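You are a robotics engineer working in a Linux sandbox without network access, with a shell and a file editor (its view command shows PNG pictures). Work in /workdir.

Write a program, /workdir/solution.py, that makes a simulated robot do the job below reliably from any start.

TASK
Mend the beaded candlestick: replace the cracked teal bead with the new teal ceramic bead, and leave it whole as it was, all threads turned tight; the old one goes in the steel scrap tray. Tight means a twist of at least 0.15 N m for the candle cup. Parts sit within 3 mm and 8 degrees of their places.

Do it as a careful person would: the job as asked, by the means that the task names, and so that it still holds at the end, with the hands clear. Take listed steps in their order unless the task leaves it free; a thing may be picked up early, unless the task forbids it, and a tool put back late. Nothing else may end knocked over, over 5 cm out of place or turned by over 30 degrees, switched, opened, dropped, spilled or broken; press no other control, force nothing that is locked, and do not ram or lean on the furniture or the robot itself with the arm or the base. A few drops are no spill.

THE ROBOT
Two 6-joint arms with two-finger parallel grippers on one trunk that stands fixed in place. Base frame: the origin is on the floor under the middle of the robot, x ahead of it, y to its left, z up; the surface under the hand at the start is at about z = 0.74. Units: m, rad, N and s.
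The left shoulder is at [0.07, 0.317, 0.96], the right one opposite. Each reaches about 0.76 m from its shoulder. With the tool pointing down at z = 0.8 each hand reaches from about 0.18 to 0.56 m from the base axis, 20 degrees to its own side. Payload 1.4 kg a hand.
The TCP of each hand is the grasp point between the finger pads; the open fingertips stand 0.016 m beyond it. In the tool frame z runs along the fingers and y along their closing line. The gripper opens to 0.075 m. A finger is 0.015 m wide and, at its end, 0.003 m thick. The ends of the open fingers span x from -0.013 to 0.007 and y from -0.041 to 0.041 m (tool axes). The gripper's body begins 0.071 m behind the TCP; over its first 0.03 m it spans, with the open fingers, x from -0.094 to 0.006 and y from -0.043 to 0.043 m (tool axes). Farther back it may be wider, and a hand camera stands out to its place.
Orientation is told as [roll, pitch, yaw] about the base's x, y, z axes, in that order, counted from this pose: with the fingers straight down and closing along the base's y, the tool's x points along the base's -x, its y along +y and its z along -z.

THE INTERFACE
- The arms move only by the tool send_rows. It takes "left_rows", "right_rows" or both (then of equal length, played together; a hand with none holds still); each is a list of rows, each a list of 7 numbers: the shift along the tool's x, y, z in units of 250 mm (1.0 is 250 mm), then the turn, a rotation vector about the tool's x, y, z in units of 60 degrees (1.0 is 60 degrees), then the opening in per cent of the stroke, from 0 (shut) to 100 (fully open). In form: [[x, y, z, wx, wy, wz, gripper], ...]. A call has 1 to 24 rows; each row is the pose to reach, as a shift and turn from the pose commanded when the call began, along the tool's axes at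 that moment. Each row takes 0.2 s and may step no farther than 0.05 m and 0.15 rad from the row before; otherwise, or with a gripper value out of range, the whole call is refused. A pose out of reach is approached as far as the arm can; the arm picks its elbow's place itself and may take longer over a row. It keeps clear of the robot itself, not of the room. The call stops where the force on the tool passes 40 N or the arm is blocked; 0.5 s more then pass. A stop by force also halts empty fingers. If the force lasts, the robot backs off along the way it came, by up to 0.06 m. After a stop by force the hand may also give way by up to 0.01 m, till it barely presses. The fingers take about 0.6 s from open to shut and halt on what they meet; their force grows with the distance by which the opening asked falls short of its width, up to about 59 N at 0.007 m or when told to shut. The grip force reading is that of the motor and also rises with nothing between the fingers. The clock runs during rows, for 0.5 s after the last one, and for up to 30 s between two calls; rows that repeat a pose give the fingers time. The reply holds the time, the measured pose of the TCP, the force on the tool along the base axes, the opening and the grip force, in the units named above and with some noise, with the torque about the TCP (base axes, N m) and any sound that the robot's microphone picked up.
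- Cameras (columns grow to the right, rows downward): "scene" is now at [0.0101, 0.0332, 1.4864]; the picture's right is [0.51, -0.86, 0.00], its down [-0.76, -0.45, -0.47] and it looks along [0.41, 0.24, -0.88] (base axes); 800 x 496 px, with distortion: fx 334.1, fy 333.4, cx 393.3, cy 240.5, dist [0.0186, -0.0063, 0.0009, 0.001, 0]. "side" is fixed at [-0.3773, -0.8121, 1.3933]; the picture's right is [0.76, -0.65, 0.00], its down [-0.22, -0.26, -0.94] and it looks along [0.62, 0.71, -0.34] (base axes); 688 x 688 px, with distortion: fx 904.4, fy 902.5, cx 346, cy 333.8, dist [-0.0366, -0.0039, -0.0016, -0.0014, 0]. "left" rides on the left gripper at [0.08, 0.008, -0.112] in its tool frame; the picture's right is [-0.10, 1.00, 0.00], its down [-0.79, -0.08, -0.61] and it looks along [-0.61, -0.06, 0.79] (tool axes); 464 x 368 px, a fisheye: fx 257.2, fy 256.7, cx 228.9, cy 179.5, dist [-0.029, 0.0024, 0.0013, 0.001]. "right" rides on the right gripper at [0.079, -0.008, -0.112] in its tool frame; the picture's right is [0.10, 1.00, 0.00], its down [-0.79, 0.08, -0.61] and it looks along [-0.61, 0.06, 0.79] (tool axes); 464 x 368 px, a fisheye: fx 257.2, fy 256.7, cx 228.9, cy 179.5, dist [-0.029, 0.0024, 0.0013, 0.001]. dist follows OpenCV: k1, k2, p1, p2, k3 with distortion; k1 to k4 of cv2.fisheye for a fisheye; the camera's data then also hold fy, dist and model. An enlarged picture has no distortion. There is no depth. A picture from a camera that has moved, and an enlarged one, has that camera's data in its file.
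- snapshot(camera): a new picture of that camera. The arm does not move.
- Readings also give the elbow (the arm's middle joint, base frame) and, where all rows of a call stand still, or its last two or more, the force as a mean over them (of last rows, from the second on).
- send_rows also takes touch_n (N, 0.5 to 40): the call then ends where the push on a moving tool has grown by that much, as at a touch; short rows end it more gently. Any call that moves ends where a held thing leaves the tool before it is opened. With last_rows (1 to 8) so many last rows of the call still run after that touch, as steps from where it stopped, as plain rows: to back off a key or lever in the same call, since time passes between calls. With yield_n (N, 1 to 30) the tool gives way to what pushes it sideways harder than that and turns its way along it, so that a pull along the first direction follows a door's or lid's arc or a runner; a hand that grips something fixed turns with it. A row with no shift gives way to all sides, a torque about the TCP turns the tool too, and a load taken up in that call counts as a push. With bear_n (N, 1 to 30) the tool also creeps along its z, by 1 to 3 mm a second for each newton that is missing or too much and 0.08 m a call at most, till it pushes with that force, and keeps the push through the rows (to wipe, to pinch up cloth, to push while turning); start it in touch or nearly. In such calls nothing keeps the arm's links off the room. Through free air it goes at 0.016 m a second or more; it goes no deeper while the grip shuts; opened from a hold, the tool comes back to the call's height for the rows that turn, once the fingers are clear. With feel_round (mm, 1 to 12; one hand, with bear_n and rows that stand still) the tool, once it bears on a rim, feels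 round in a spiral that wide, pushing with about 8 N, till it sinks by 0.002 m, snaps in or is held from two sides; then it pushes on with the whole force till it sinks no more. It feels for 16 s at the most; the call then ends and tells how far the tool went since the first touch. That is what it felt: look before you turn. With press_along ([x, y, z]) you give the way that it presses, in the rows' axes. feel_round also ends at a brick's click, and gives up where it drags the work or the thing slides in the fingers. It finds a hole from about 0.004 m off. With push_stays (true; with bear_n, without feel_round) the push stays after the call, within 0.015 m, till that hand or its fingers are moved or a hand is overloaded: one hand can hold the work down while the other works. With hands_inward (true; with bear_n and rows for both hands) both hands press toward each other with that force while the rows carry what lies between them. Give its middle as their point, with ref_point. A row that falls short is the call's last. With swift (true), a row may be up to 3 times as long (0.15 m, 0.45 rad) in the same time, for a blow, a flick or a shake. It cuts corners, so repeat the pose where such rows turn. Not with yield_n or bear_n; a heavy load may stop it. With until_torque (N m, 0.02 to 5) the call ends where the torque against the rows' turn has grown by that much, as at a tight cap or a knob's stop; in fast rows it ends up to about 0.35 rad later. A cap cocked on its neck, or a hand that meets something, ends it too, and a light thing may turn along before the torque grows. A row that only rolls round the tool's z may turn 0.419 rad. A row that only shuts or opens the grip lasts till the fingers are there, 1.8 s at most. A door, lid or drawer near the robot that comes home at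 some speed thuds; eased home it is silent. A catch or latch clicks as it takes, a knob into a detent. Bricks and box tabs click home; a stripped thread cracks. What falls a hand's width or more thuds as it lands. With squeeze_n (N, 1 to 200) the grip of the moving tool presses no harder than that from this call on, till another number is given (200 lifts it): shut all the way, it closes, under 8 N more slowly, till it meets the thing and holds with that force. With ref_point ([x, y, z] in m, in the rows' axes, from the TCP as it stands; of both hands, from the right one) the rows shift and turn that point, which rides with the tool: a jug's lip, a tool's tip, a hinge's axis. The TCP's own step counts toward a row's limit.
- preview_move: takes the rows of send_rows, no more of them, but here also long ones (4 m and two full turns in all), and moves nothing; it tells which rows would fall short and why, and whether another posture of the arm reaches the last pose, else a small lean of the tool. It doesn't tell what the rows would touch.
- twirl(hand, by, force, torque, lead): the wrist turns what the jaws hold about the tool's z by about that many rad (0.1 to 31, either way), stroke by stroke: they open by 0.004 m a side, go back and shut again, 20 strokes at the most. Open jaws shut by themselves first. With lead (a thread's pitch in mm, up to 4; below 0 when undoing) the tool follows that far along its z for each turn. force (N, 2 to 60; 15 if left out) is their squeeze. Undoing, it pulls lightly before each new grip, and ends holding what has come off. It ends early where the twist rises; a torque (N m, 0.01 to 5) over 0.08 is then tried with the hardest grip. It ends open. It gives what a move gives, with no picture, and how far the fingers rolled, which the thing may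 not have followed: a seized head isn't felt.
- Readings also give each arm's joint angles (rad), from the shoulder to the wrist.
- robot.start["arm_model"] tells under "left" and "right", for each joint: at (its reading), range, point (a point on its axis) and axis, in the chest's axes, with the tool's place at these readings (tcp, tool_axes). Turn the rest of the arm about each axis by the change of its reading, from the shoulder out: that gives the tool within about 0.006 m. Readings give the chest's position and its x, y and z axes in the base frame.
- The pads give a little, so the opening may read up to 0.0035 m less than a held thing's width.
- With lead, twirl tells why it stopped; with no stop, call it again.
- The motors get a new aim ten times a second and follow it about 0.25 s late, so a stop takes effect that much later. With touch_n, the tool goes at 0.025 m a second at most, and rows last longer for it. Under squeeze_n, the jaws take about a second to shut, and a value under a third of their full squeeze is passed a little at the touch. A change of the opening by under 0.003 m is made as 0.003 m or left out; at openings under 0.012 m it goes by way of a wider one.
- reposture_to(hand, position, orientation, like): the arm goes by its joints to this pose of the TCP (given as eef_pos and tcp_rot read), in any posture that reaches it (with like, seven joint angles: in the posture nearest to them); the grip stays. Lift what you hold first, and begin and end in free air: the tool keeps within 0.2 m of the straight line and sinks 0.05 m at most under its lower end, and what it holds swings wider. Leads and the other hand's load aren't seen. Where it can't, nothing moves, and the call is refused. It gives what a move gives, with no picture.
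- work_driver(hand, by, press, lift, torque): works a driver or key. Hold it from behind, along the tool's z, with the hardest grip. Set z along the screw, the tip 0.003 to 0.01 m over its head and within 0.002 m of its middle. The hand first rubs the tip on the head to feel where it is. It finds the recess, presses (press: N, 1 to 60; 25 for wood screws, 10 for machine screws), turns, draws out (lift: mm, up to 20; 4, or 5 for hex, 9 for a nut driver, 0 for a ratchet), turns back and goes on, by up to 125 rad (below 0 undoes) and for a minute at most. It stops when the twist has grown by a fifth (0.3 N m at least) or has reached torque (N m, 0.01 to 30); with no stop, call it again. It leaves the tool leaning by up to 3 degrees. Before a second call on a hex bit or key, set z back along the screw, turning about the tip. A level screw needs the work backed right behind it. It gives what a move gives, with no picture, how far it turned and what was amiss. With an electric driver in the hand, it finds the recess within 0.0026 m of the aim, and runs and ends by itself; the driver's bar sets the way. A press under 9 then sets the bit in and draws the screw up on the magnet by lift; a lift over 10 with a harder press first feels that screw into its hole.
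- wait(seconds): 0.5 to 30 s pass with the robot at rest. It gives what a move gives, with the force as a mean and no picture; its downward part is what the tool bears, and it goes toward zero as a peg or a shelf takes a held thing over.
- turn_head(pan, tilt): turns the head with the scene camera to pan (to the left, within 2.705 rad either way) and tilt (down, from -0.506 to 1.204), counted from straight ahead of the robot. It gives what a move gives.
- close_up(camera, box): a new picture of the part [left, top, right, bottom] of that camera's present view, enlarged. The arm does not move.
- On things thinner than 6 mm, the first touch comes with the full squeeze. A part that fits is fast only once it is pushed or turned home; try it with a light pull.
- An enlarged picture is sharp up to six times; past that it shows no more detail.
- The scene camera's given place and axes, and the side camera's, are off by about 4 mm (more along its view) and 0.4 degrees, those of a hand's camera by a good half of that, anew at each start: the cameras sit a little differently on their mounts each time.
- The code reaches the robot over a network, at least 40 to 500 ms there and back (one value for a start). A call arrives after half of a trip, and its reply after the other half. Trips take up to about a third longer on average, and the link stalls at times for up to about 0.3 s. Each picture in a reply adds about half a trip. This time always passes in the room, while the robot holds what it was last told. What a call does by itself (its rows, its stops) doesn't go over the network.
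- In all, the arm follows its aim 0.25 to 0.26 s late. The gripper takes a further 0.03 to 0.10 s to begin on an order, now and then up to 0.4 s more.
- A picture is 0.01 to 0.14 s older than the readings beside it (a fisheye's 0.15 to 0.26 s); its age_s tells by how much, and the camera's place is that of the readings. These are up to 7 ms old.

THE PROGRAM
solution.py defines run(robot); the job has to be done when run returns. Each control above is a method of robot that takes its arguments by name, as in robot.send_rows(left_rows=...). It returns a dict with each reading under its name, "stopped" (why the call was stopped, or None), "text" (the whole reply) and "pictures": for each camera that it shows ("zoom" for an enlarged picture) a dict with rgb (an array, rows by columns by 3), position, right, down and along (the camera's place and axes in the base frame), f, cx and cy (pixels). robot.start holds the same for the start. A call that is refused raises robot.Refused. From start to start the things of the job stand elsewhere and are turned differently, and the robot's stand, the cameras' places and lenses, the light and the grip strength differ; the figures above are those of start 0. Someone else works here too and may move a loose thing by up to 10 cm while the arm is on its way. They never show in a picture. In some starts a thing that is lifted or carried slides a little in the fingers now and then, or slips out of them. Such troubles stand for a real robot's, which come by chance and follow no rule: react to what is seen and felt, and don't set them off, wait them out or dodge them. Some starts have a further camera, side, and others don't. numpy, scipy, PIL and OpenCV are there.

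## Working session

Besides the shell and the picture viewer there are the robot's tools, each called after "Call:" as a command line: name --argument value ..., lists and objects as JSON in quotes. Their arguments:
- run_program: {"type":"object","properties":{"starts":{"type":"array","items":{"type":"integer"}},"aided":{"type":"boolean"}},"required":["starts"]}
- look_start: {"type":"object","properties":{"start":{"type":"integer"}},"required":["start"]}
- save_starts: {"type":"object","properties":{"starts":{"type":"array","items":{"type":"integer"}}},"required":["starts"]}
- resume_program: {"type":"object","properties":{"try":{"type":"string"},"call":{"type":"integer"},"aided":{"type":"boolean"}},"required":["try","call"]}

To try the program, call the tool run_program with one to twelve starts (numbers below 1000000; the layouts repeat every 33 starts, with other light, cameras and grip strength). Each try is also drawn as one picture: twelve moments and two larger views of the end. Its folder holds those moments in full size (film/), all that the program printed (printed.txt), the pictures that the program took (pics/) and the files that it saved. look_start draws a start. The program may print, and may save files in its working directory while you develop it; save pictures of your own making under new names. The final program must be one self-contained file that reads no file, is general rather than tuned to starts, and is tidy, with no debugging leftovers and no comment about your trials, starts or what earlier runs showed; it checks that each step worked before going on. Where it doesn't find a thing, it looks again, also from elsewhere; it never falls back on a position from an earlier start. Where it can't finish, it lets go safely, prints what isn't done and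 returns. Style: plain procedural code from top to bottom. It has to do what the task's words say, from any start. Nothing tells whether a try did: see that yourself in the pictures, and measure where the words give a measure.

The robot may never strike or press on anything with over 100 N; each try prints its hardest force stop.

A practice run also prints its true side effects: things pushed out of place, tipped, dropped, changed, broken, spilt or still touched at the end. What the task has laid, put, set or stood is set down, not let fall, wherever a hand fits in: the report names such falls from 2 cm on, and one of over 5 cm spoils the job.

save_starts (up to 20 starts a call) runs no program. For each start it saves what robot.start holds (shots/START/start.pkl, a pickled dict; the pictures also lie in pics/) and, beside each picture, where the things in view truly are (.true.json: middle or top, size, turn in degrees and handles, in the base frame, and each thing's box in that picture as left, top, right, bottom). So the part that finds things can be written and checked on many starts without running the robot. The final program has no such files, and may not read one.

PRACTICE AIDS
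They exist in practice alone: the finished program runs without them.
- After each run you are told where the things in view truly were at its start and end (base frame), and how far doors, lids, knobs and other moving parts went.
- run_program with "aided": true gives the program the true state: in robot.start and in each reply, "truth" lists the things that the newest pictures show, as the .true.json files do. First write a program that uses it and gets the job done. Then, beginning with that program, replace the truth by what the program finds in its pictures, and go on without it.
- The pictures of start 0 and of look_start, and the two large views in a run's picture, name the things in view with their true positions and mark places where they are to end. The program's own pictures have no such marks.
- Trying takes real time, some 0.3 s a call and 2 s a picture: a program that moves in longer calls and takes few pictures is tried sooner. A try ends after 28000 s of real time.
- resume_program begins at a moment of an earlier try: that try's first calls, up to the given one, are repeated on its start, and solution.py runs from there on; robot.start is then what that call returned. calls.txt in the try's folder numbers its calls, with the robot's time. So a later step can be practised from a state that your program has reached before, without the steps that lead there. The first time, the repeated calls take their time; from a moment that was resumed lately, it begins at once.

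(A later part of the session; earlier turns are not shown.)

View /workdir/runs/017_start1/film.png

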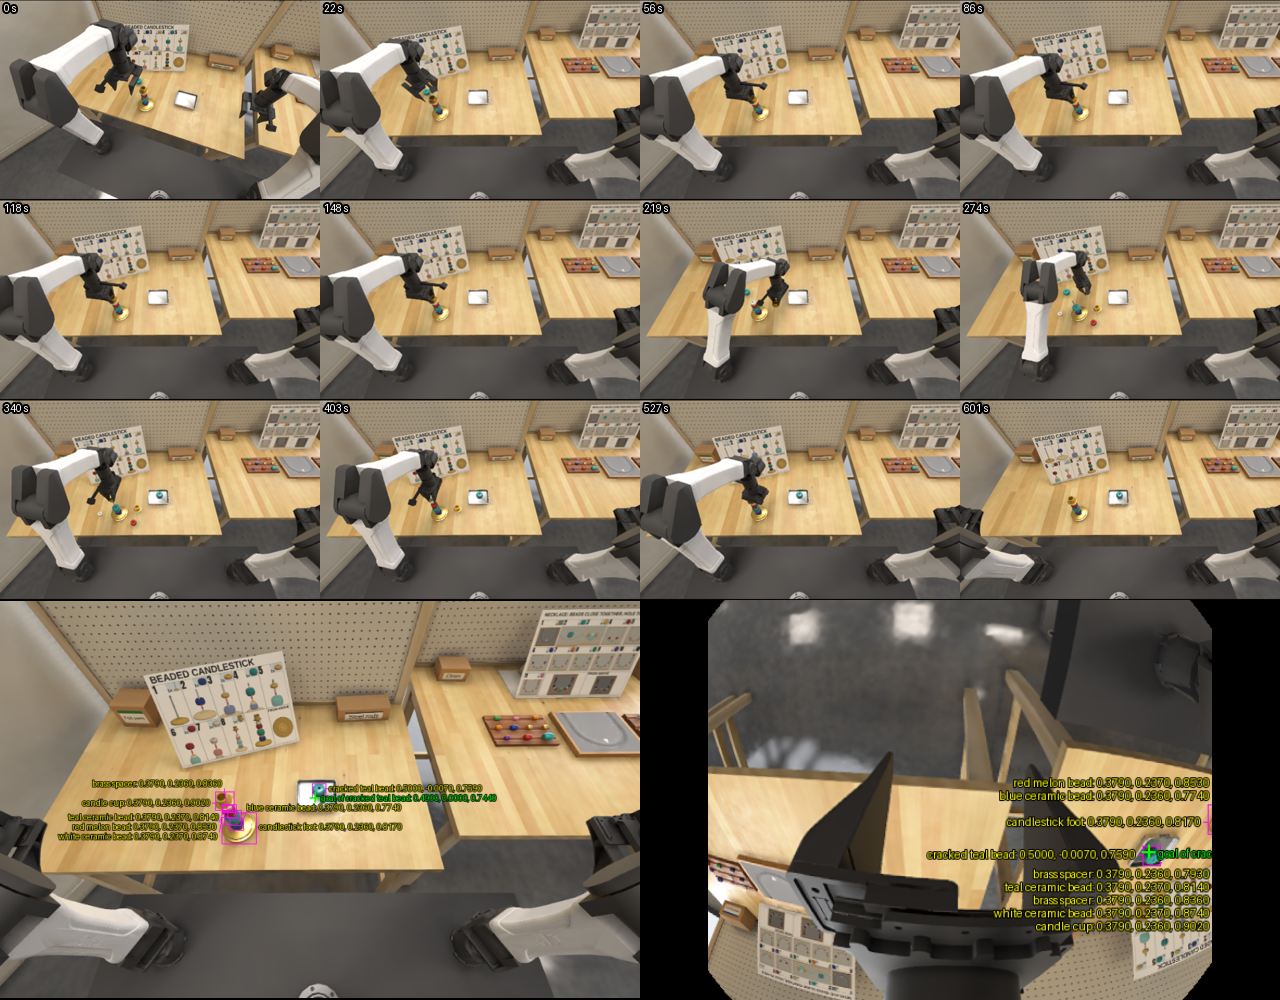

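```bash
cd /workdir; grep -n "unscrew\|screw \|tight" runs/017_start1/log.txt | tr '\n' ';'; echo; grep -n "unscrew\|screw \|tight" runs/017_start0/log.txt | tr '\n' ';'; echo; grep -n "unscrew\|screw \|tight" runs/017_start16/log.txt | tr '\n' ';'; echo; awk '/unscrew 9/{f=1} /screw 1 /{if(g)exit} /put on cup/{g=1} f' runs/017_start1/log.txt | cut -c1-170
```

```text
42:unscrew 0 142.81 False;53:unscrew 1 143.31 True;64:unscrew 2 143.80 True;75:unscrew 3 144.38 True;86:unscrew 4 144.82 True;97:unscrew 5 145.40 True;108:unscrew 6 145.97 True;119:unscrew 7 146.60 True;130:unscrew 8 147.15 True;141:unscrew 9 147.59 True;152:unscrew 10 148.10 True;172:unscrew 11 148.68 True;480:screw 0 149.00;491:screw 1 148.85;502:screw 2 148.37;513:screw 3 147.69;524:screw 4 147.19;535:screw 5 146.65;546:screw 6 146.00;557:screw 7 145.54;568:screw 8 145.02;579:screw 9 144.38;590:screw 10 143.90;601:screw 11 143.50;613:tight? 142.85 True turned 0.11;
63:unscrew 0 143.03 False;74:unscrew 1 143.53 True;85:unscrew 2 144.06 True;96:unscrew 3 144.63 True;107:unscrew 4 145.18 True;118:unscrew 5 145.65 True;129:unscrew 6 146.28 True;140:unscrew 7 146.73 True;151:unscrew 8 147.29 True;162:unscrew 9 147.85 True;173:unscrew 10 148.44 True;196:unscrew 11 148.89 True;492:screw 0 149.00;503:screw 1 148.25;514:screw 2 147.72;525:screw 3 147.22;536:screw 4 146.64;547:screw 5 146.08;558:screw 6 145.52;569:screw 7 144.90;580:screw 8 144.44;591:screw 9 143.99;602:screw 10 143.44;613:screw 11 143.18;624:screw 12 142.75;636:tight? 143.32 True turned 0.02;
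43:unscrew 0 143.18 False;54:unscrew 1 143.47 True;65:unscrew 2 144.11 True;76:unscrew 3 144.56 True;87:unscrew 4 145.05 True;98:unscrew 5 145.66 True;109:unscrew 6 146.17 True;120:unscrew 7 146.69 True;131:unscrew 8 147.33 True;142:unscrew 9 147.82 True;153:unscrew 10 148.25 True;169:unscrew 11 148.93 True;453:screw 0 149.00;464:screw 1 148.33;475:screw 2 147.73;486:screw 3 147.17;497:screw 4 146.66;508:screw 5 146.15;519:screw 6 145.59;530:screw 7 145.18;541:screw 8 144.52;552:screw 9 144.01;563:screw 10 143.53;574:screw 11 143.16;585:screw 12 142.85;597:tight? 142.62 True turned 0.01;
unscrew 9 147.59 True
    #84 t179 l p[380.8 227.4 919.5] e[ 0.1 -0.1  0. ] a0.2 y85 F[2 0 1] Tz-0.05 g28.4/46 {'until_torque': 0.08}  
    #85 t180 l p[380.6 227.4 919.3] e[-0.2  0.  -0.2] a0.1 y85 F[ 2  0 -1] Tz-0.04 g47.6/0   
    #86 t181 l p[381.6 228.  922.8] e[ 0.2  0.2 -0.6] a0.1 y85 F[ 0  0 -1] Tz-0.03 g47.6/0   
    #87 t184 l p[381.5 228.1 924.3] e[0.1 0.4 0.9] a0.2 y-111 F[ 3 -1  0] Tz0.05 g47.6/0 {'swift': True}  
      TRUE candle cup [0.382 0.229 0.907] tilt 0 yaw 153.0
   stick [380.8 227.  740.2] 0.62
   top cup [ -0.34   0.   148.1 ] expected 147.6
   is cup score 0.65 colour 1.00
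    #89 t185 l p[380.1 227.1 919.3] e[-0.3  0.   0. ] a0.2 y-111 F[-1  1  0] Tz0.03 g47.6/0   
    #90 t186 l p[380.5 227.3 919.1] e[ 0.4  0.2 -0.2] a0.1 y-112 F[2 0 0] Tz0.04 g28.7/47 {'squeeze_n': 50}  
unscrew 10 148.10 True
    #91 t194 l p[380.6 227.5 919.6] e[ 0.1  0.2 -0.1] a0.2 y86 F[2 1 2] Tz-0.03 g28.4/47 {'until_torque': 0.08}  
    #92 t195 l p[378.4 230.6 922.3] e[-2.1  3.3 -5.8] a1.3 y86 F[ -5   0 -13] Tz-0.03 g28.4/47   
      TRUE candlestick foot [0.379 0.236 0.819] tilt 1 yaw -11.0
      TRUE blue ceramic bead [0.379 0.236 0.777] tilt 1 yaw -11.0
      TRUE brass spacer [0.379 0.236 0.795] tilt 1 yaw -11.0
      TRUE candle cup [0.38  0.234 0.91 ] tilt 1 yaw -11.0
      TRUE cracked teal bead [0.379 0.236 0.817] tilt 1 yaw -11.0
   stick [376.5 233.9 742. ] 0.59
   top cup [  2.11  -3.1  148.85] expected 152.1
   is cup score 0.57 colour 1.00
    #94 t197 l p[380.6 228.4 921.3] e[0.1 1.1 1.6] a0.2 y86 F[ -3   1 -11] Tz-0.04 g28.4/47   
    #95 t199 l p[380.4 230.1 920.5] e[-0.2  1.7 -0.8] a0.6 y86 F[-1  0 -1] Tz-0.02 g47.6/0   
    #96 t199 l p[378.8 227.8 930.4] e[ 2.3 -6.1  4.3] a1.8 y86 F[ 0  0 -2] Tz0.00 g47.6/0   
    #97 t202 l p[376.5 233.7 926.8] e[ 0.  -0.2  0.7] a0.4 y-111 F[2 0 1] Tz0.02 g47.6/0 {'swift': True}  
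   stick [378.8 234.3 740.1] 0.60
   top cup [  0.13  -0.05 148.68] expected 148.1
   is cup score 0.63 colour 1.00
    #99 t204 l p[378.5 232.7 920.8] e[-0.4 -1.5  1. ] a0.5 y-110 F[-1  1  1] Tz-0.02 g47.6/0   
    #100 t205 l p[378.6 233.6 920.1] e[ 0.1  0.9 -0.7] a0.1 y-110 F[0 0 0] Tz-0.02 g28.4/46 {'squeeze_n': 50}  
unscrew 11 148.68 True
    #101 t211 l p[378.6 234.5 920.3] e[-0.   0.9 -0.4] a0.4 y87 F[2 0 0] Tz0.01 g28.4/46 {'until_torque': 0.08}  
    #102 t212 l p[378.5 234.3 927.6] e[-0.1  0.7 -1.5] a0.1 y87 F[ 1  0 -2] Tz-0.02 g28.4/47   
      TRUE candle cup [0.38  0.236 0.915] tilt 1 yaw -173.0
   stick [378.4 233.4 739.2] 0.62
   top cup [  0.22  -0.35 156.77] expected 152.7
   is cup score 0.58 colour 1.00
    #104 t214 l p[378.8 233.5 944.9] e[ 0.3 -0.8  0.2] a0.0 y87 F[ 0  2 -2] Tz0.02 g28.4/46   
== set cup [405. 125. 740.] [-0.47  0.  ]
    #105 t219 l p[405.1 123.4 833.3] e[ 0.1 -1.6  2.5] a0.6 y-27 F[0 0 0] Tz0.02 g28.4/47   
    #106 t220 l p[404.6 124.4 830.1] e[-0.4 -0.6 -0.6] a0.1 y-27 F[-2  1 -1] Tz-0.03 g28.4/47   
      TRUE candle cup [0.406 0.128 0.818] tilt 0 yaw 73.0
   held cup [ 1.6 -0.2 31.1] was [ 0.6 -0.2 31.3] tilt [-0.   0.5]
   is cup score 0.61 colour 1.00
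    #108 t222 l p[406.2 124.2 778.2] e[-0.3 -0.1 -0.7] a0.4 y-27 F[-4  2  0] Tz0.03 g28.4/46   
    #109 t223 l p[405.8 124.7 771.2] e[-0.7  0.4  2.3] a0.0 y-27 F[ 2 -2  4] Tz-0.02 g28.4/46   
    #110 t224 l p[405.5 124.4 771.6] e[-0.3 -0.3  0.4] a0.0 y-27 F[ 2 -1  0] Tz0.00 g41.5/0   
    #111 t226 l p[407.1 125.4 818.6] e[ 0.6  1.1 -2.4] a0.1 y-27 F[ 3 -1 -2] Tz-0.01 g41.5/0   
== take off white
    #112 t228 l p[379.1 233.2 930.1] e[ 0.7 -0.2  0.9] a0.1 y-12 F[0 0 2] Tz0.00 g46.4/0   
      TRUE candle cup [0.407 0.128 0.759] tilt 0 yaw 73.0
   stick [377.8 234.5 740. ] 0.68
   top white [  0.04  -0.15 124.49] expected 125.0
   is white score 0.69 colour 0.94
    #114 t230 l p[378.  234.5 895.6] e[0.2 0.1 0.6] a0.2 y-12 F[-1 -1  1] Tz0.00 g46.4/0   
   stick [378.1 235.3 739.4] 0.69
   top white [  0.39  -0.14 124.18] expected 125.0
   is white score 0.73 colour 0.91
    #116 t232 l p[377.9 235.3 881.9] e[-0.7  0.1 -0.5] a0.2 y-12 F[-1  0  1] Tz-0.01 g46.4/0   
    #117 t233 l p[377.9 235.6 882. ] e[-0.   0.3  0.1] a0.3 y-12 F[-1 -1  0] Tz0.00 g27.0/26 {'squeeze_n': 30}  
    #118 t235 l p[378.  235.1 943. ] e[ 0.1 -0.5 -1.7] a0.0 y-12 F[-1  1  0] Tz0.01 g27.0/26   
== set white [375. 350. 740.] [0.16 0.  ]
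    #119 t238 l p[375.1 349.4 819.5] e[ 0.1 -0.6  1.8] a0.2 y9 F[1 0 1] Tz0.00 g27.0/25   
      TRUE white ceramic bead [0.378 0.351 0.812] tilt 0 yaw 10.0
   held white [-1.6 -0.4 19.5] was [-0.7 -0.2 17.6] tilt [-0.7  0.1]
   is white score 0.56 colour 0.84
    #121 t239 l p[373.9 349.8 766.9] e[ 0.5 -0.2 -0.4] a0.2 y9 F[0 0 1] Tz0.01 g27.0/26   
    #122 t240 l p[373.1 350.7 757.3] e[-0.3  0.7  0. ] a0.2 y9 F[0 0 1] Tz0.04 g27.0/25   
    #123 t242 l p[373.1 350.7 757.5] e[0.  0.  0.2] a0.0 y9 F[ 0 -1  0] Tz-0.02 g40.0/0   
    #124 t243 l p[372.  349.5 808.4] e[-1.4 -0.5 -0.9] a0.2 y9 F[-1  0 -1] Tz0.02 g40.0/0   
== take off red
    #125 t246 l p[378.6 235.2 929.3] e[ 0.4 -0.1 -0.1] a0.1 y-12 F[ 1 -2  0] Tz-0.03 g53.1/0   
      TRUE white ceramic bead [0.376 0.35  0.749] tilt 0 yaw 10.0
   stick [378.1 235.4 739.3] 0.69
   top red [  0.09  -0.19 101.69] expected 102.0
   is red score 0.71 colour 0.92
    #127 t247 l p[378.2 235.6 872.3] e[-0.1  0.5  0. ] a0.1 y-12 F[0 0 1] Tz-0.01 g53.1/0   
   stick [378.  235.3 739.4] 0.67
   top red [  0.12  -0.19 101.95] expected 102.0
   is red score 0.69 colour 0.95
    #129 t249 l p[378.3 234.8 861.3] e[ 0.1 -0.2  0.9] a0.1 y-12 F[1 0 1] Tz0.02 g53.1/0   
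    #130 t250 l p[378.3 235.2 860.5] e[ 0.   0.4 -0.8] a0.1 y-12 F[0 0 0] Tz-0.03 g33.9/27 {'squeeze_n': 30}  
    #131 t253 l p[378.5 235.1 943.8] e[ 0.2 -0.1 -0.9] a0.1 y-12 F[ 0 -1 -2] Tz0.01 g33.9/27   
== set red [315. 140. 740.] [-0.16  0.  ]
    #132 t256 l p[315.7 138.9 820.2] e[ 0.7 -1.1  1.5] a0.2 y-9 F[0 0 0] Tz0.00 g33.9/27   
      TRUE red melon bead [0.319 0.142 0.813] tilt 0 yaw -9.0
   held red [ 0.1 -0.3 18.7] was [ 0.1 -0.2 19.1] tilt [-0.6  1. ]
   is red score 0.62 colour 0.97
    #134 t257 l p[315.  139.6 767.1] e[-0.2 -0.5  0.6] a0.3 y-9 F[-1 -1  2] Tz0.02 g33.9/27   
    #135 t258 l p[314.7 140.4 758.1] e[-0.5  0.3  1.6] a0.2 y-9 F[-2  0  6] Tz-0.01 g33.9/27   
    #136 t260 l p[314.8 140.1 758.4] e[ 0.1 -0.3  0.3] a0.0 y-9 F[-1  0  1] Tz0.00 g47.0/0   
    #137 t261 l p[315.3 140.8 804.8] e[ 0.1  0.7 -3.7] a0.4 y-9 F[-1  0 -2] Tz-0.04 g47.0/0   
== take off spacer
    #138 t264 l p[377.3 235.5 930.5] e[-0.8  0.3  1.1] a0.4 y-12 F[0 0 1] Tz0.01 g43.8/0   
      TRUE red melon bead [0.318 0.144 0.751] tilt 0 yaw -9.0
   stick [378.2 234.5 739.5] 0.66
   top spacer [-0.26  0.18 90.8 ] expected 90.0
   is spacer score 0.74 colour 0.94
    #140 t266 l p[379.8 235.1 859.6] e[1.8 0.4 0.6] a0.1 y-12 F[0 0 2] Tz0.01 g43.8/0   
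   stick [378.  234.7 739. ] 0.66
   top spacer [-0.42  0.25 91.12] expected 90.0
   is spacer score 0.62 colour 0.95
    #142 t267 l p[377.3 234.8 846.7] e[-0.3 -0.1  0.2] a0.0 y-11 F[0 0 1] Tz-0.03 g43.8/0   
    #143 t269 l p[376.1 234.7 846.2] e[-1.2 -0.1 -0.5] a0.3 y-11 F[ 0 -1  0] Tz0.01 g25.2/28 {'squeeze_n': 30}  
    #144 t271 l p[376.3 234.7 943.6] e[ 0.2 -0.  -1.1] a0.1 y-12 F[ 1  0 -1] Tz0.03 g25.2/28   
== set spacer [480. 185. 740.] [0.53 0.  ]
    #145 t274 l p[482.1 186.2 818.7] e[2.1 1.2 1.5] a0.4 y31 F[ 3 -2 -1] Tz-0.02 g25.2/28   
      TRUE brass spacer hi [0.485 0.19  0.808] tilt 1 yaw 31.0
   held spacer [-0.7  0.1 15. ] was [-1.6  0.5 17.2] tilt [-1.8 -0.5]
   is spacer score 0.56 colour 1.00
    #147 t276 l p[478.4 184.2 762.9] e[-1.1 -0.4  0.1] a0.4 y31 F[0 1 1] Tz-0.01 g25.2/28   
    #148 t277 l p[479.2 184.5 755.8] e[-0.3 -0.1  3. ] a0.3 y31 F[0 1 5] Tz0.00 g25.2/28   
    #149 t279 l p[479.  184.5 756.5] e[-0.2 -0.   0.7] a0.0 y31 F[ 0 -1  0] Tz0.01 g38.3/0   
    #150 t280 l p[479.4 184.5 799.7] e[-0.1 -0.1 -5.1] a0.3 y31 F[ 3  0 -1] Tz0.02 g38.3/0   
== take off old
    #151 t284 l p[378.6 235.1 930.2] e[0.5 0.4 1.2] a0.3 y-11 F[ 0 -1  1] Tz0.01 g61.2/0   
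      TRUE brass spacer hi [0.483 0.189 0.746] tilt 0 yaw 31.0
   stick [377.8 233.7 739.3] 0.67
   top old [-0.02 -0.1  58.57] expected 59.0
   is old score 0.74 colour 0.91
    #153 t286 l p[378.  233.8 845.3] e[0.2 0.2 0.5] a0.4 y-12 F[-1  0  1] Tz0.01 g61.2/0   
   stick [378.1 233.4 739.3] 0.64
   top old [ 0.1  -0.23 58.38] expected 59.0
   is old score 0.71 colour 0.97
    #155 t287 l p[377.6 232.6 833. ] e[-0.6 -0.6  0.2] a0.3 y-12 F[0 0 0] Tz-0.01 g61.2/0   
    #156 t289 l p[377.9 233.3 832.1] e[ 0.3  0.7 -0.9] a0.3 y-12 F[ 1 -1  0] Tz0.03 g42.0/17 {'squeeze_n': 20}  
    #157 t292 l p[378.4 233.5 943.4] e[ 0.4  0.2 -1.3] a0.1 y-12 F[ 1  0 -2] Tz-0.01 g42.0/18   
    #158 t294 l p[396.8  64.8 949.7] e[-1.8 -0.6  0. ] a0.4 y-35 F[-3  3 -1] Tz0.00 g42.0/17   
      TRUE cracked teal bead [0.403 0.064 0.932] tilt 17 yaw -34.0
   tray [492.1  -6.4 734.3] 0.58
== set old [492.  -6. 744.] [-0.61  0.3 ]
    #160 t296 l p[490.1  -4.5 830.9] e[ 0.8 -0.   2.2] a0.0 y-35 F[ 0 -1  0] Tz0.02 g42.0/18   
      TRUE cracked teal bead [ 0.497 -0.003  0.812] tilt 17 yaw -34.0
      TRUE pack of steel rods [ 0.875 -0.18   0.77 ] tilt 0 yaw -87.0
   held old [-0.4  0.1 33.3] was [-0.4 -0.2 33.8] tilt [-15.9  10.5]
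   is old score 0.66 colour 0.97
    #162 t298 l p[488.2  -3.  788.4] e[0.2 0.5 0.4] a0.1 y-35 F[0 1 1] Tz0.01 g42.0/18   
    #163 t299 l p[488.6  -3.8 780.8] e[ 0.6 -0.3  2.8] a0.1 y-35 F[0 0 5] Tz-0.02 g42.0/17   
    #164 t301 l p[488.1  -4.5 781.3] e[-0.5 -0.7  0.5] a0.1 y-35 F[0 0 1] Tz0.00 g55.1/0   
    #165 t302 l p[487.7  -3.2 823.6] e[-0.3  0.3 -6.4] a0.1 y-34 F[-4  3 -2] Tz-0.03 g55.1/0   
== pick new [532. 334. 740.] [0.47 0.  ]
    #166 t306 l p[519.  334.  905.2] e[-13.2   0.4  77.7] a1.2 y27 F[ 6  1 -1] Tz0.02 g61.2/0   
      TRUE cracked teal bead [ 0.5   -0.007  0.759] tilt 0 yaw -34.0
   at [527.9 338.3 739.8] [ 0.  -0.1]
   is new score 0.72 colour 0.97
    #168 t308 l p[518.4 334.1 904.6] e[-9.5 -4.2 -0.7] a1.0 y27 F[2 0 0] Tz-0.04 g61.2/0   
    #169 t310 l p[524.6 335.8 781. ] e[-3.3 -2.5  1.7] a0.2 y27 F[-3  0  1] Tz0.04 g61.2/0   
    #170 t310 l p[528.4 337.9 778.9] e[ 0.5 -0.4 -0.4] a0.3 y27 F[-7 -1  0] Tz0.02 g61.2/0   
   at [526.7 339.  739.1] [-0.2  0.2]
   is new score 0.62 colour 0.99
    #172 t312 l p[525.9 339.2 766. ] e[-0.9  0.2 -0.6] a0.2 y27 F[ 7  0 -2] Tz0.06 g61.2/0   
    #173 t313 l p[527.  339.3 767.3] e[1.1 0.1 1.3] a0.3 y27 F[-4  0  1] Tz-0.02 g40.9/27 {'squeeze_n': 30}  
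== put on new
    #174 t317 l p[377.7 234.  934.1] e[-0.7  0.7 -1.5] a0.1 y-12 F[ 2 -1  0] Tz0.00 g40.9/27   
      TRUE teal ceramic bead [0.38  0.235 0.922] tilt 0 yaw -149.0
   held new [-0.4  0.  28. ] was [ 0.3 -0.  28.2] tilt [-0.9 -0.7]
   is new score 0.77 colour 1.00
   stick [377.9 235.  739.9] 0.61
   over [ 0.1 -1.  12.2]
    #176 t318 l p[378.1 234.6 928.5] e[ 0.5 -0.4  0.6] a0.1 y-12 F[1 0 1] Tz0.01 g40.9/27   
   held new [-0.6  0.2 28. ] was [-0.4  0.  28. ] tilt [-2.  -0.8]
   is new score 0.77 colour 1.00
   stick [378.1 235.3 739.6] 0.62
   over [ 0.6 -0.7  6.9]
    #178 t320 l p[377.9 234.9 914. ] e[ 0.4 -0.4  0.4] a0.2 y-12 F[-1 -1 -1] Tz0.00 g40.9/27   
      TRUE teal ceramic bead [0.38  0.237 0.902] tilt 1 yaw -149.0
   held new [-0.7  0.2 27.9] was [-0.6  0.2 28. ] tilt [-2.8 -1. ]
   is new score 0.75 colour 1.00
   stick [377.8 234.6 739.6] 0.63
   over [ 0.8  0.5 -7.5]
    #180 t323 l p[377.  234.5 835.7] e[ 0.  -0.  -0.3] a0.2 y-12 F[0 0 0] Tz0.02 g40.9/27   
    #181 t324 l p[377.1 234.4 831.8] e[ 0.1 -0.1 -0.2] a0.2 y-12 F[ 0 -1  0] Tz0.00 g40.9/27   
    #182 t325 l p[375.8 235.2 831.4] e[-1.3  0.9 -0.4] a0.4 y-12 F[-2  0  0] Tz0.02 g55.1/0   
    #183 t326 l p[376.1 234.9 929. ] e[-1.   0.5 -0.7] a0.5 y-12 F[-1  0 -2] Tz-0.02 g55.1/0   
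      TRUE teal ceramic bead [0.38  0.237 0.814] tilt 0 yaw -149.0
   stick [377.2 234.5 740. ] 0.66
   top new [-0.42  0.44 58.71] expected 59.0
   is new score 0.78 colour 0.91
== pick spacer [480. 185. 740.] [0.53 0.  ]
    #185 t330 l p[482.7 184.5 820.1] e[ 2.7 -0.5  2.9] a0.7 y31 F[-1  0  1] Tz-0.03 g44.9/0   
   at [479.7 185.1 741.1] [-0.3 -0.2]
   is spacer score 0.68 colour 0.93
    #187 t332 l p[480.3 185.1 770.4] e[ 0.6  0.  -0.2] a0.2 y31 F[0 1 1] Tz0.01 g44.9/0   
   at [479.6 185.2 741.6] [-1.  -0.4]
   is spacer score 0.68 colour 0.99
    #189 t334 l p[478.8 185.3 758.7] e[-0.8  0.1 -0.4] a0.3 y30 F[-2  0  0] Tz0.02 g44.9/0   
    #190 t335 l p[479.  185.4 757.6] e[ 0.2  0.1 -1.1] a0.1 y31 F[ 0  0 -1] Tz0.01 g25.2/27 {'squeeze_n': 30}  
== put on spacer
    #191 t338 l p[376.5 235.4 925. ] e[-0.5  0.4  1. ] a0.3 y-12 F[-1  1  0] Tz0.02 g25.2/26   
      TRUE brass spacer hi [0.381 0.237 0.914] tilt 1 yaw -11.0
   held spacer [-1.1 -0.  15.4] was [-0.3 -0.5 16. ] tilt [ 0.5 -0.1]
   is spacer score 0.68 colour 0.98
   stick [377.7 234.  739.4] 0.67
   over [-0.3  1.3 16.2]
    #193 t340 l p[376.8 234.4 915.3] e[0.  0.3 0.5] a0.1 y-12 F[ 2 -1  1] Tz0.00 g25.2/26   
      TRUE brass spacer hi [0.381 0.236 0.904] tilt 1 yaw -11.0
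   held spacer [-1.2 -0.1 15.6] was [-1.1 -0.  15.4] tilt [0.4 0.5]
   is spacer score 0.66 colour 0.98
   stick [378.5 233.9 740.3] 0.67
   over [-0.6  0.3  5.3]
    #195 t342 l p[376.9 233.9 901.8] e[-0.5 -0.2 -0.1] a0.3 y-12 F[0 0 1] Tz0.02 g25.2/26   
      TRUE brass spacer hi [0.381 0.236 0.891] tilt 1 yaw -11.0
   held spacer [-1.  -0.1 15.4] was [-1.2 -0.1 15.6] tilt [1.1 0.6]
   is spacer score 0.63 colour 0.99
   stick [377.8 233.7 739.3] 0.66
   over [-0.  -0.1 -6.8]
    #197 t344 l p[376.4 233.3 848.4] e[-0.4 -0.8 -0.2] a0.1 y-12 F[0 1 1] Tz0.00 g25.2/26   
    #198 t345 l p[376.4 234.  846.4] e[-0.5 -0.1  1.8] a0.3 y-12 F[-2  1  3] Tz0.01 g25.2/27   
    #199 t347 l p[376.  233.9 846.6] e[-0.4 -0.1  0.2] a0.1 y-12 F[0 0 1] Tz0.03 g38.3/0   
    #200 t348 l p[378.4 233.6 926.8] e[ 1.5 -0.4 -2.9] a0.5 y-11 F[ 0  0 -2] Tz0.00 g38.3/0   
      TRUE brass spacer hi [0.381 0.236 0.836] tilt 0 yaw -12.0
   stick [377.9 234.8 739.9] 0.68
   top spacer [-0.24 -0.67 91.69] expected 90.0
   is spacer score 0.70 colour 0.95
== pick red [315. 140. 740.] [-0.16  0.  ]
    #202 t352 l p[314.9 141.  820.2] e[-0.1  1.   1.5] a0.2 y-9 F[-1  0  2] Tz-0.01 g53.4/0   
   at [315.1 140.8 739.8] [-0.1 -0. ]
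   is red score 0.62 colour 0.97
    #204 t354 l p[314.9 141.  769.7] e[-0.2  0.1 -1.1] a0.2 y-9 F[0 0 1] Tz-0.01 g53.4/0   
      TRUE red melon bead [0.282 0.218 0.751] tilt 0 yaw -10.0
   at [324.1 144.7 739.9] [-0. -0.]
   is red score 0.04 colour 0.00
!! MISHAP the red part is not where it was
    #206 t360 l p[187.9 516.2 994.3] e[-1.9 -0.2 -0.6] a0.2 y-1 F[2 2 1] Tz0.04 g53.4/0   
    #207 t361 l p[150.1 529.8 999.8] e[-0.  -0.4  0. ] a0.3 y0 F[0 0 1] Tz0.01 g53.4/0   
survey real 475 cpu 11
spot stick [384.3 229.9 738.6] 0.57 0.61 1
spot tray [499.8  -4.9 739.7] 90.0 0.85
spot cup [411.1 122.1 739.5] 11
   is cup score 0.70 colour 1.00
spot white [378.6 342.7 739.6] 5
   is white score 0.75 colour 0.92
spot red [285.1 211.4 739.4] 1
   is red score 0.68 colour 0.96
== pick red [285. 211. 740.] [-0.78  0.  ]
    #214 t371 l p[285.8 211.6 819.5] e[0.7 0.2 0.8] a0.3 y-45 F[0 0 1] Tz0.00 g53.4/0   
   at [279.3 216.8 739.6] [-0.  0.]
   is red score 0.58 colour 0.92
    #216 t372 l p[278.8 216.7 818.6] e[-0.5 -0.1 -0.9] a0.1 y-45 F[ 0 -1  1] Tz0.06 g53.4/0   
    #217 t373 l p[279.5 216.7 771.7] e[ 0.2 -0.1  1.1] a0.1 y-45 F[-1  0  3] Tz0.03 g53.4/0   
   at [278.8 216.6 739.4] [-0.2 -0.1]
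   is red score 0.51 colour 0.99
    #219 t374 l p[279.7 217.2 758.8] e[0.9 0.5 0.5] a0.1 y-44 F[0 0 2] Tz0.01 g53.4/0   
    #220 t376 l p[279.2 216.7 757.8] e[-0.5 -0.5 -1. ] a0.1 y-44 F[0 0 1] Tz0.00 g33.9/26 {'squeeze_n': 30}  
== put on red
    #221 t379 l p[384.7 229.5 926.6] e[ 0.  -0.7  0.4] a0.2 y-12 F[-2  0  0] Tz0.00 g33.9/26   
      TRUE red melon bead [0.388 0.231 0.92 ] tilt 0 yaw 22.0
   held red [-0.9 -0.1 18.4] was [ 0.3 -0.3 18.5] tilt [-0.7 -0.2]
   is red score 0.75 colour 0.98
   stick [377.7 234.6 739.7] 0.63
   over [ 7.9 -5.4 14.6]
    #223 t381 l p[376.8 235.2 916.8] e[ 0.   0.4 -1.2] a0.4 y-12 F[3 0 0] Tz0.00 g33.9/26   
      TRUE red melon bead [0.38  0.236 0.91 ] tilt 1 yaw 22.0
   held red [-1.  -0.  18.4] was [-0.9 -0.1 18.4] tilt [-0.7 -0.3]
   is red score 0.76 colour 0.98
   stick [378.5 234.9 739.8] 0.66
   over [-0.9  0.1  4.6]
    #225 t383 l p[378.2 234.9 905.5] e[ 0.5 -0.2  1.3] a0.3 y-12 F[-2  0  0] Tz0.00 g33.9/26   
      TRUE red melon bead [0.381 0.237 0.899] tilt 0 yaw 22.0
   held red [-1.2 -0.  18.5] was [-1.  -0.  18.4] tilt [-1.7 -0.3]
   is red score 0.74 colour 0.97
   stick [377.8 234.6 739.5] 0.66
   over [ 1.6  0.1 -6.5]
    #227 t385 l p[376.8 235.3 863.9] e[ 0.2  0.5 -0.1] a0.0 y-12 F[ 0 -1  1] Tz-0.05 g33.9/26   
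    #228 t386 l p[376.4 235.1 860. ] e[-0.2  0.3  0. ] a0.0 y-12 F[-1 -1  1] Tz0.00 g33.9/26   
    #229 t387 l p[375.2 235.  859.3] e[-1.2 -0.1 -0.7] a0.1 y-12 F[2 0 0] Tz0.01 g47.0/0   
    #230 t388 l p[376.4 235.  928.9] e[-0.2  0.2 -0.8] a0.1 y-12 F[-2  1 -1] Tz-0.03 g47.0/0   
      TRUE red melon bead [0.38  0.237 0.853] tilt 0 yaw 22.0
   stick [377.  234.6 739.9] 0.68
   top red [ -0.5    0.46 101.99] expected 102.0
   is red score 0.68 colour 0.93
== pick white [379. 343. 740.] [0.13 0.  ]
    #232 t391 l p[380.1 342.6 819.2] e[ 1.5 -0.1  1.5] a0.3 y8 F[-1 -1  1] Tz0.02 g47.0/0   
   at [373.4 349.1 739.6] [-0. -0.]
   is white score 0.67 colour 0.99
    #234 t393 l p[372.8 348.5 817.8] e[-0.6 -0.6 -1.4] a0.3 y8 F[-2 -1  0] Tz0.03 g47.0/0   
    #235 t394 l p[373.5 349.1 770.5] e[ 0.1 -0.   0.9] a0.1 y8 F[ 0 -1  2] Tz0.00 g47.0/0   
   at [373.4 349.5 738.5] [ 0. -0.]
   is white score 0.60 colour 0.91
    #237 t395 l p[373.1 349.3 756.6] e[-0.3 -0.3  0. ] a0.1 y8 F[-2 -1  1] Tz0.00 g47.0/0   
    #238 t397 l p[373.2 349.4 756.6] e[ 0.1  0.1 -0. ] a0.2 y7 F[0 0 0] Tz-0.05 g27.0/27 {'squeeze_n': 30}  
== put on white
    #239 t400 l p[376.3 234.7 927.3] e[-0.5  0.3  1.4] a0.4 y-12 F[0 0 1] Tz0.02 g27.0/27   
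      TRUE white ceramic bead [0.379 0.236 0.92 ] tilt 0 yaw -9.0
   held white [-1.5 -0.3 18.7] was [-0.2  0.1 18. ] tilt [-0.5  0.1]
   is white score 0.68 colour 0.88
   stick [378.1 235.3 739.6] 0.65
   over [-0.3 -1.2 15. ]
    #241 t401 l p[376.3 235.5 918.2] e[-0.3 -0.4 -0.1] a0.3 y-12 F[0 0 1] Tz0.04 g27.0/27   
      TRUE white ceramic bead [0.379 0.236 0.911] tilt 1 yaw -9.0
   held white [-1.1 -0.2 18.1] was [-1.5 -0.3 18.7] tilt [-0.4 -0.3]
   is white score 0.68 colour 0.92
   stick [377.9 235.5 739.3] 0.68
   over [-0.7 -0.2  6.7]
    #243 t403 l p[377.5 235.9 902.4] e[ 0.5  0.2 -1.1] a0.2 y-12 F[0 0 1] Tz0.03 g27.0/28   
      TRUE white ceramic bead [0.38  0.237 0.895] tilt 0 yaw -9.0
   held white [-0.9 -0.1 18. ] was [-1.1 -0.2 18.1] tilt [-0.6 -0.4]
   is white score 0.72 colour 0.91
   stick [377.8 235.1 739.3] 0.69
   over [ 0.5  0.6 -8.9]
    #245 t405 l p[377.5 235.7 885.7] e[ 0.5  0.4 -0.6] a0.2 y-12 F[ 5 -1 -1] Tz0.04 g27.0/27   
    #246 t406 l p[377.3 235.3 881.9] e[ 0.3 -0.  -0.4] a0.4 y-12 F[3 0 0] Tz-0.02 g27.0/28   
    #247 t407 l p[377.2 235.2 881.8] e[-0.1 -0.1 -0.1] a0.1 y-12 F[1 0 0] Tz0.00 g40.0/0   
    #248 t408 l p[376.4 235.3 929.3] e[-0.6 -0.  -0.4] a0.3 y-12 F[ 0 -1 -1] Tz0.04 g40.0/0   
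      TRUE white ceramic bead [0.38  0.237 0.874] tilt 0 yaw -9.0
   stick [377.6 234.5 739.8] 0.70
   top white [ -0.04   0.35 124.1 ] expected 125.0
   is white score 0.67 colour 0.94
== pick cup [411. 122. 740.] [-0.47  0.  ]
    #250 t412 l p[412.4 122.3 831.8] e[1.3 0.3 1.1] a0.2 y-27 F[0 0 1] Tz-0.02 g47.0/0   
   at [404.5 125.9 740. ] [-0.1  0.1]
   is cup score 0.65 colour 1.00
    #252 t413 l p[403.6 126.4 830.3] e[-0.9  0.6 -1.5] a0.1 y-27 F[ 3 -2  1] Tz0.01 g47.0/0   
    #253 t414 l p[405.1 125.  785.2] e[ 0.6 -0.8  2.2] a0.2 y-27 F[0 0 1] Tz0.01 g47.0/0   
   at [404.  125.1 740.1] [-0.1  0.2]
   is cup score 0.67 colour 1.00
    #255 t416 l p[403.8 125.5 771.5] e[-0.1  0.4  0.4] a0.2 y-27 F[0 0 1] Tz0.03 g47.0/0   
    #256 t417 l p[404.  125.8 771.1] e[ 0.2  0.3 -0.4] a0.1 y-27 F[-1  0  2] Tz-0.01 g28.7/30 {'squeeze_n': 30}  
== put on cup
    #257 t422 l p[377.3 234.  948. ] e[ 0.4 -0.3 -1.7] a0.4 y87 F[ 4 -2  0] Tz-0.03 g28.7/29   
    #258 t423 l p[376.3 234.4 939.2] e[-0.6  0.1  0.4] a0.1 y87 F[2 0 0] Tz0.00 g28.7/29   
      TRUE candle cup [0.378 0.237 0.928] tilt 0 yaw -173.0
   held cup [-0.8 -0.5 31.2] was [-0.2 -0.7 31. ] tilt [-0.4 -0.2]
   is cup score 0.58 colour 1.00
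   stick [379.  234.7 738.8] 0.60
   over [-2.2  0.6 15.1]
    #260 t425 l p[378.7 234.  931.1] e[0.2 0.2 1. ] a0.4 y87 F[-1  0 -1] Tz0.02 g28.7/30   
      TRUE candle cup [0.38  0.237 0.92 ] tilt 1 yaw -173.0
   held cup [-0.8 -0.5 31.2] was [-0.8 -0.5 31.2] tilt [-1.1 -0.3]
   is cup score 0.59 colour 1.00
   stick [379.  234.4 738.9] 0.60
   over [0.6 0.5 7.1]
    #262 t427 l p[379.  233.1 918.8] e[ 0.9 -0.4  0.8] a0.0 y87 F[2 0 6] Tz-0.01 g28.7/30   
      TRUE candle cup [0.38  0.236 0.908] tilt 0 yaw -173.0
   held cup [-0.8 -0.4 31.1] was [-0.8 -0.5 31.2] tilt [-0.5 -0.4]
   is cup score 0.60 colour 1.00
   stick [379.  234.  738.5] 0.60
   over [ 0.5 -0.1 -4.9]
screw 0 149.00
    #264 t433 l p[378.8 234.4 918.4] e[-0.2  1.3  0.7] a0.5 y-110 F[-2  0  2] Tz0.07 g28.4/29 {'until_torque': 0.15}  
    #265 t435 l p[379.1 234.4 918.6] e[0.3 0.  0.2] a0.3 y-111 F[-1  0  1] Tz-0.02 g47.6/0   
    #266 t436 l p[378.7 233.3 920.8] e[-0.2 -0.7 -2.7] a0.6 y-110 F[-1  0  0] Tz-0.03 g47.6/0   
    #267 t439 l p[378.3 233.2 923.5] e[-0.6 -0.8 -0.1] a0.1 y87 F[4 0 0] Tz-0.04 g47.6/0 {'swift': True}  
      TRUE candle cup [0.38  0.236 0.907] tilt 0 yaw -9.0
   stick [379.6 234.7 739.2] 0.60
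   top cup [ -0.07  -0.17 148.85] expected 149.0
   is cup score 0.67 colour 1.00
    #269 t440 l p[379.3 234.4 920. ] e[-0.2 -0.1  0.9] a0.2 y87 F[0 0 0] Tz0.00 g47.6/0   
    #270 t442 l p[379.4 234.3 919.7] e[ 0.1 -0.1 -0.3] a0.2 y87 F[-3  0  1] Tz0.03 g28.7/47 {'squeeze_n': 50}  
```

```bash
cd /workdir; sed -n '160,170p' runs/017_start1/calls.txt | cut -c1-900; tail -42 runs/017_start1/log.txt | cut -c1-200; ls runs/017_start1 runs/017_start1/pics | head -40
```

```text
160 296.4 s send_rows
161 296.9 s close_up
162 298.0 s send_rows
163 299.1 s send_rows
164 300.7 s send_rows
165 302.2 s send_rows
166 306.4 s send_rows
167 306.8 s close_up
168 307.7 s send_rows
169 309.7 s send_rows
170 310.5 s send_rows
   is cup score 0.68 colour 1.00
    #325 t547 l p[379.4 235.1 915.2] e[ 0.2 -0.1  0.7] a0.2 y87 F[2 0 0] Tz0.01 g47.6/0   
    #326 t548 l p[379.5 235.2 914.8] e[ 0.1  0.1 -0.4] a0.2 y87 F[-2  1  0] Tz0.00 g28.4/47 {'squeeze_n': 50}  
screw 9 144.38
    #327 t553 l p[379.2 235.5 914.7] e[-0.3  0.3  1. ] a0.1 y-110 F[ 3 -2  4] Tz0.01 g28.4/47 {'until_torque': 0.15}  
    #328 t555 l p[379.1 235.7 914.8] e[-0.1  0.2  0.1] a0.0 y-110 F[0 0 0] Tz0.00 g47.3/0   
    #329 t556 l p[380.2 234.6 918.1] e[ 1.  -0.8 -1.4] a0.0 y-110 F[-1  1 -1] Tz0.00 g47.3/0   
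    #330 t559 l p[378.6 235.9 919.1] e[-0.6  0.5 -0.4] a0.2 y87 F[-2  0 -1] Tz0.02 g47.3/0 {'swift': True}  
      TRUE candle cup [0.38  0.237 0.902] tilt 0 yaw 19.0
   stick [379.  235.2 738.8] 0.62
   top cup [  0.08  -0.27 143.9 ] expected 144.4
   is cup score 0.67 colour 1.00
    #332 t561 l p[379.3 234.5 914.3] e[ 0.2 -0.4  0.6] a0.2 y87 F[-2  0  0] Tz-0.04 g47.3/0   
    #333 t562 l p[378.9 234.7 914.1] e[-0.4  0.2 -0.2] a0.0 y87 F[ 0  1 -1] Tz-0.01 g28.4/46 {'squeeze_n': 50}  
screw 10 143.90
    #334 t567 l p[378.8 235.4 911.7] e[-0.1  0.6 -1.8] a0.3 y-50 F[ 4 -2 18] Tz0.06 g28.4/45 {'until_torque': 0.35, 'bear_n': 18}  
    #335 t569 l p[378.6 235.5 913.4] e[-0.2  0.1  1.7] a0.3 y-50 F[ 0  0 -1] Tz0.02 g47.3/0   
    #336 t570 l p[379.1 234.9 910. ] e[ 0.1 -0.3 -8.7] a0.5 y-50 F[-1  0  0] Tz0.00 g47.3/0   
    #337 t572 l p[378.4 234.8 917.7] e[-0.6 -0.4 -1. ] a0.2 y87 F[ 3 -1  0] Tz-0.04 g47.3/0 {'swift': True}  
      TRUE candle cup [0.38  0.237 0.902] tilt 0 yaw -120.0
   stick [379.4 235.5 739. ] 0.62
   top cup [ -0.21  -0.37 143.5 ] expected 143.9
   is cup score 0.68 colour 1.00
    #339 t574 l p[379.7 235.3 914.7] e[0.5 0.2 1.2] a0.2 y87 F[0 0 0] Tz-0.04 g47.3/0   
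    #340 t575 l p[379.4 235.3 914.5] e[-0.3 -0.  -0.2] a0.2 y87 F[-4  0  0] Tz-0.06 g28.7/46 {'squeeze_n': 50}  
screw 11 143.50
    #341 t584 l p[376.9 235.4 911.6] e[-2.6  0.1 -2.3] a0.5 y-44 F[-5  1  1] Tz-0.13 g28.4/45 {'until_torque': 0.35, 'bear_n': 18} stopped in row 24 (left hand): the torque grew by the amount asked; t
    #342 t586 l p[378.1 236.2 912.4] e[1.2 0.8 0.8] a0.5 y-44 F[0 0 0] Tz0.00 g47.3/0   
    #343 t586 l p[379.1 233.5 916.1] e[-0.3 -2.  -1.9] a0.4 y-43 F[ 4 -1  0] Tz-0.04 g47.3/0   
    #344 t588 l p[379.3 236.1 917.8] e[-0.1  0.6 -0.2] a0.3 y23 F[ 4 -1  1] Tz-0.03 g47.3/0 {'swift': True}  
      TRUE candle cup [0.379 0.236 0.902] tilt 0 yaw 121.0
   stick [376.8 234.1 739.4] 0.65
   top cup [  0.1   -0.13 142.85] expected 143.0
   is cup score 0.69 colour 1.00
    #346 t589 l p[377.1 234.7 913.8] e[0.2 0.8 0.5] a0.3 y23 F[4 0 0] Tz0.02 g47.3/0   
    #347 t590 l p[377.2 234.3 913.3] e[ 0.1 -0.4 -0.5] a0.2 y23 F[-2  0  0] Tz-0.02 g28.4/46 {'squeeze_n': 50}  
    #348 t592 l p[376.9 233.5 911.6] e[-0.3 -0.8 -1.7] a0.3 y16 F[-3  1  2] Tz-0.06 g28.1/45 {'until_torque': 0.3, 'bear_n': 18} stopped in row 4 (left hand): the torque grew by the amount asked; the 
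tight? 142.85 True turned 0.11
    #349 t594 l p[377.1 233.8 912. ] e[0.2 0.3 0.4] a0.0 y16 F[1 0 0] Tz-0.03 g47.3/0   
    #350 t595 l p[376.5 234.  946.1] e[-0.3 -0.  -3.4] a0.6 y16 F[ 0  0 -1] Tz0.02 g47.3/0   
    #351 t600 l p[ 150.1  530.6 1000.3] e[-0.   0.4  0.6] a0.4 y0 F[1 2 1] Tz0.02 g47.3/0   
survey real 788 cpu 18
runs/017_start1:
calls.txt
film
film.png
fits.pkl
log.txt
map209.png
map353.png
map4.png
pics
printed.txt
solution.py

runs/017_start1/pics:
000_left.json
000_left.png
000_right.json
000_right.png
000_scene.json
000_scene.png
000_side.json
000_side.png
005_scene.json
005_scene.png
006_zoom.json
006_zoom.png
007_zoom.json
007_zoom.png
008_zoom.json
008_zoom.png
011_zoom.json
011_zoom.png
012_zoom.json
012_zoom.png
014_zoom.json
014_zoom.png
018_zoom.json
018_zoom.png
020_zoom.json
020_zoom.png
```

```bash
cd /workdir; cat > dev/bad.py <<'EOF'
import re,sys,numpy as np
for f in sys.argv[1:]:
    print('==',f); ctx=''
    for l in open(f+'/log.txt'):
        if l.startswith(('==','!!','screw','unscrew','tight')): ctx=l.strip()[:40]
        if l.startswith('!!'): print(l.strip())
        m=re.search(r'#(\d+) t(\d+) . p\[(.*?)\] e\[(.*?)\] a(\S+) y(\S+) F\[(.*?)\]',l)
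        if m:
            e=np.array(m.group(4).split(),float); F=np.array(m.group(7).split(),float)
            if np.linalg.norm(e)>7 or np.linalg.norm(F)>12 or float(m.group(5))>2.5: print(ctx,'|',l.strip()[:260])
EOF
python3 dev/bad.py runs/017_start1 runs/017_start0 runs/017_start16
```

```text
== runs/017_start1
unscrew 0 142.81 False | #21 t41 l p[380.8 227.7 911.2] e[-0.7 -1.6 -3. ] a0.9 y86 F[-2  4 15] Tz-0.03 g28.4/45 {'bear_n': 15}
unscrew 10 148.10 True | #92 t195 l p[378.4 230.6 922.3] e[-2.1  3.3 -5.8] a1.3 y86 F[ -5   0 -13] Tz-0.03 g28.4/47
unscrew 10 148.10 True | #96 t199 l p[378.8 227.8 930.4] e[ 2.3 -6.1  4.3] a1.8 y86 F[ 0  0 -2] Tz0.00 g47.6/0
== pick new [532. 334. 740.] [0.47 0.  ] | #166 t306 l p[519.  334.  905.2] e[-13.2   0.4  77.7] a1.2 y27 F[ 6  1 -1] Tz0.02 g61.2/0
== pick new [532. 334. 740.] [0.47 0.  ] | #168 t308 l p[518.4 334.1 904.6] e[-9.5 -4.2 -0.7] a1.0 y27 F[2 0 0] Tz-0.04 g61.2/0
!! MISHAP the red part is not where it was
screw 10 143.90 | #334 t567 l p[378.8 235.4 911.7] e[-0.1  0.6 -1.8] a0.3 y-50 F[ 4 -2 18] Tz0.06 g28.4/45 {'until_torque': 0.35, 'bear_n': 18}
screw 10 143.90 | #336 t570 l p[379.1 234.9 910. ] e[ 0.1 -0.3 -8.7] a0.5 y-50 F[-1  0  0] Tz0.00 g47.3/0
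== runs/017_start0
== shift stick [465. 389. 740.] [435. 38 | #15 t27 l p[473.4 385.  916.5] e[ 2.4  2.1 -7.6] a0.7 y58 F[ -3  -1 -11] Tz0.03 g28.6/41
== shift stick [465. 389. 740.] [435. 38 | #16 t29 l p[434.3 382.2 920.2] e[-1.3  1.9 -0.9] a0.6 y58 F[  6   2 -12] Tz0.02 g28.6/41
unscrew 0 143.03 False | #33 t65 l p[440.  387.4 911.3] e[ 1.1 -1.  -2.3] a0.9 y111 F[ 0  2 16] Tz-0.04 g28.6/46 {'bear_n': 15}
unscrew 0 143.03 False | #34 t66 l p[447.4 389.7 911.8] e[7.3 2.2 0.5] a1.8 y112 F[-2  2 16] Tz-0.04 g47.3/0
unscrew 0 143.03 False | #36 t71 l p[430.1 386.3 915.1] e[-9.9 -1.7 -3.1] a2.6 y-86 F[5 1 0] Tz0.02 g47.5/0 {'swift': True}
== set old [445. -52. 744.] [0.81 0.  ] | #171 t369 l p[424.2 -33.1 902.5] e[-20.8  19.1  75. ] a0.7 y46 F[-3  4 -2] Tz-0.05 g42.1/18
== pick new [427. 191. 740.] [-0.29  0.  | #177 t378 l p[443.8 -51.4 843.5] e[  16.9 -242.1   16. ] a0.5 y47 F[ 1 -1 -2] Tz-0.03 g55.1/0
screw 9 143.99 | #327 t661 l p[431.9 393.6 912.4] e[-0.6 -0.7 -2.8] a0.5 y-25 F[ 3  1 19] Tz0.02 g28.1/44 {'until_torque': 0.35, 'bear_n': 18}
screw 9 143.99 | #328 t662 l p[434.3 397.1 911.3] e[ 2.4  3.5 -1.1] a1.1 y-25 F[ 2  1 16] Tz0.03 g47.0/0
screw 10 143.44 | #334 t676 l p[431.  394.1 911.2] e[-1.3 -0.3 -3.6] a0.6 y-24 F[ 3  0 18] Tz0.04 g28.6/45 {'until_torque': 0.35, 'bear_n': 18}
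screw 10 143.44 | #335 t677 l p[434.  398.  911.2] e[3.  3.9 0. ] a1.5 y-25 F[ 3  1 18] Tz0.05 g47.3/0
screw 10 143.44 | #336 t678 l p[431.4 395.3 912.5] e[-1.3  0.4 -7.1] a1.0 y-25 F[-3  0  1] Tz0.01 g47.5/0
screw 11 143.18 | #341 t691 l p[430.6 393.5 911.8] e[-2.  -0.6 -2.8] a0.4 y-24 F[ 5  1 18] Tz0.17 g28.6/46 {'until_torque': 0.35, 'bear_n': 18}
screw 11 143.18 | #342 t692 l p[433.1 397.4 910.8] e[ 2.6  3.9 -1. ] a1.3 y-24 F[ 2  1 15] Tz0.05 g47.5/0
== shift stick [431. 393. 739.] [465. 38 | #365 t730 l p[436.3 397.6 919.7] e[ 4.3  3.7 -5.9] a1.1 y60 F[ -3   0 -13] Tz0.00 g28.1/40
== shift stick [431. 393. 739.] [465. 38 | #366 t732 l p[464.7 390.1 920.8] e[-0.7  1.4 -1.7] a0.6 y59 F[ -4  -2 -12] Tz-0.03 g28.1/40
== runs/017_start16
unscrew 0 143.18 False | #21 t44 r p[348.  -88.6 912.5] e[ 0.5 -1.6 -0.9] a0.7 y135 F[-4  2 16] Tz-0.05 g28.8/46 {'bear_n': 15}
== set spacer [ 240. -130.  740.] [1.56  | #148 t293 r p[ 240.1 -131.3  756.9] e[ 0.1 -1.3  3. ] a0.3 y89 F[-3  0 14] Tz-0.03 g25.0/26
== set spacer [ 240. -130.  740.] [1.56  | #149 t295 r p[ 236.3 -132.   757.2] e[-3.8 -0.7  0.3] a1.2 y89 F[-4  2 18] Tz0.05 g38.7/0
screw 9 144.01 | #312 t574 r p[345.9 -86.3 912. ] e[ 0.5 -0.4 -4.2] a0.8 y-2 F[ 1 -1 18] Tz0.04 g28.2/45 {'until_torque': 0.35, 'bear_n': 18}
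screw 9 144.01 | #314 t577 r p[346.9 -86.2 913.2] e[ 0.3  0.1 -8. ] a0.8 y-2 F[-2  0  4] Tz0.03 g47.4/0
screw 10 143.53 | #319 t588 r p[345.3 -86.2 912.4] e[-0.7  0.5 -3.4] a0.7 y-2 F[ 4  2 20] Tz0.03 g28.5/44 {'until_torque': 0.35, 'bear_n': 18}
screw 10 143.53 | #321 t591 r p[346.1 -85.5 913.3] e[-0.3  0.9 -7.4] a0.2 y-2 F[-1  0  4] Tz-0.01 g47.4/0
screw 11 143.16 | #326 t602 r p[345. -87. 912.] e[-1.5 -0.1 -3.3] a0.3 y-2 F[ 3  1 20] Tz0.10 g28.5/46 {'until_torque': 0.35, 'bear_n': 18}
screw 11 143.16 | #328 t605 r p[347.9 -86.  910. ] e[  1.1   0.6 -10.2] a0.3 y-2 F[2 2 1] Tz0.01 g47.7/0
```

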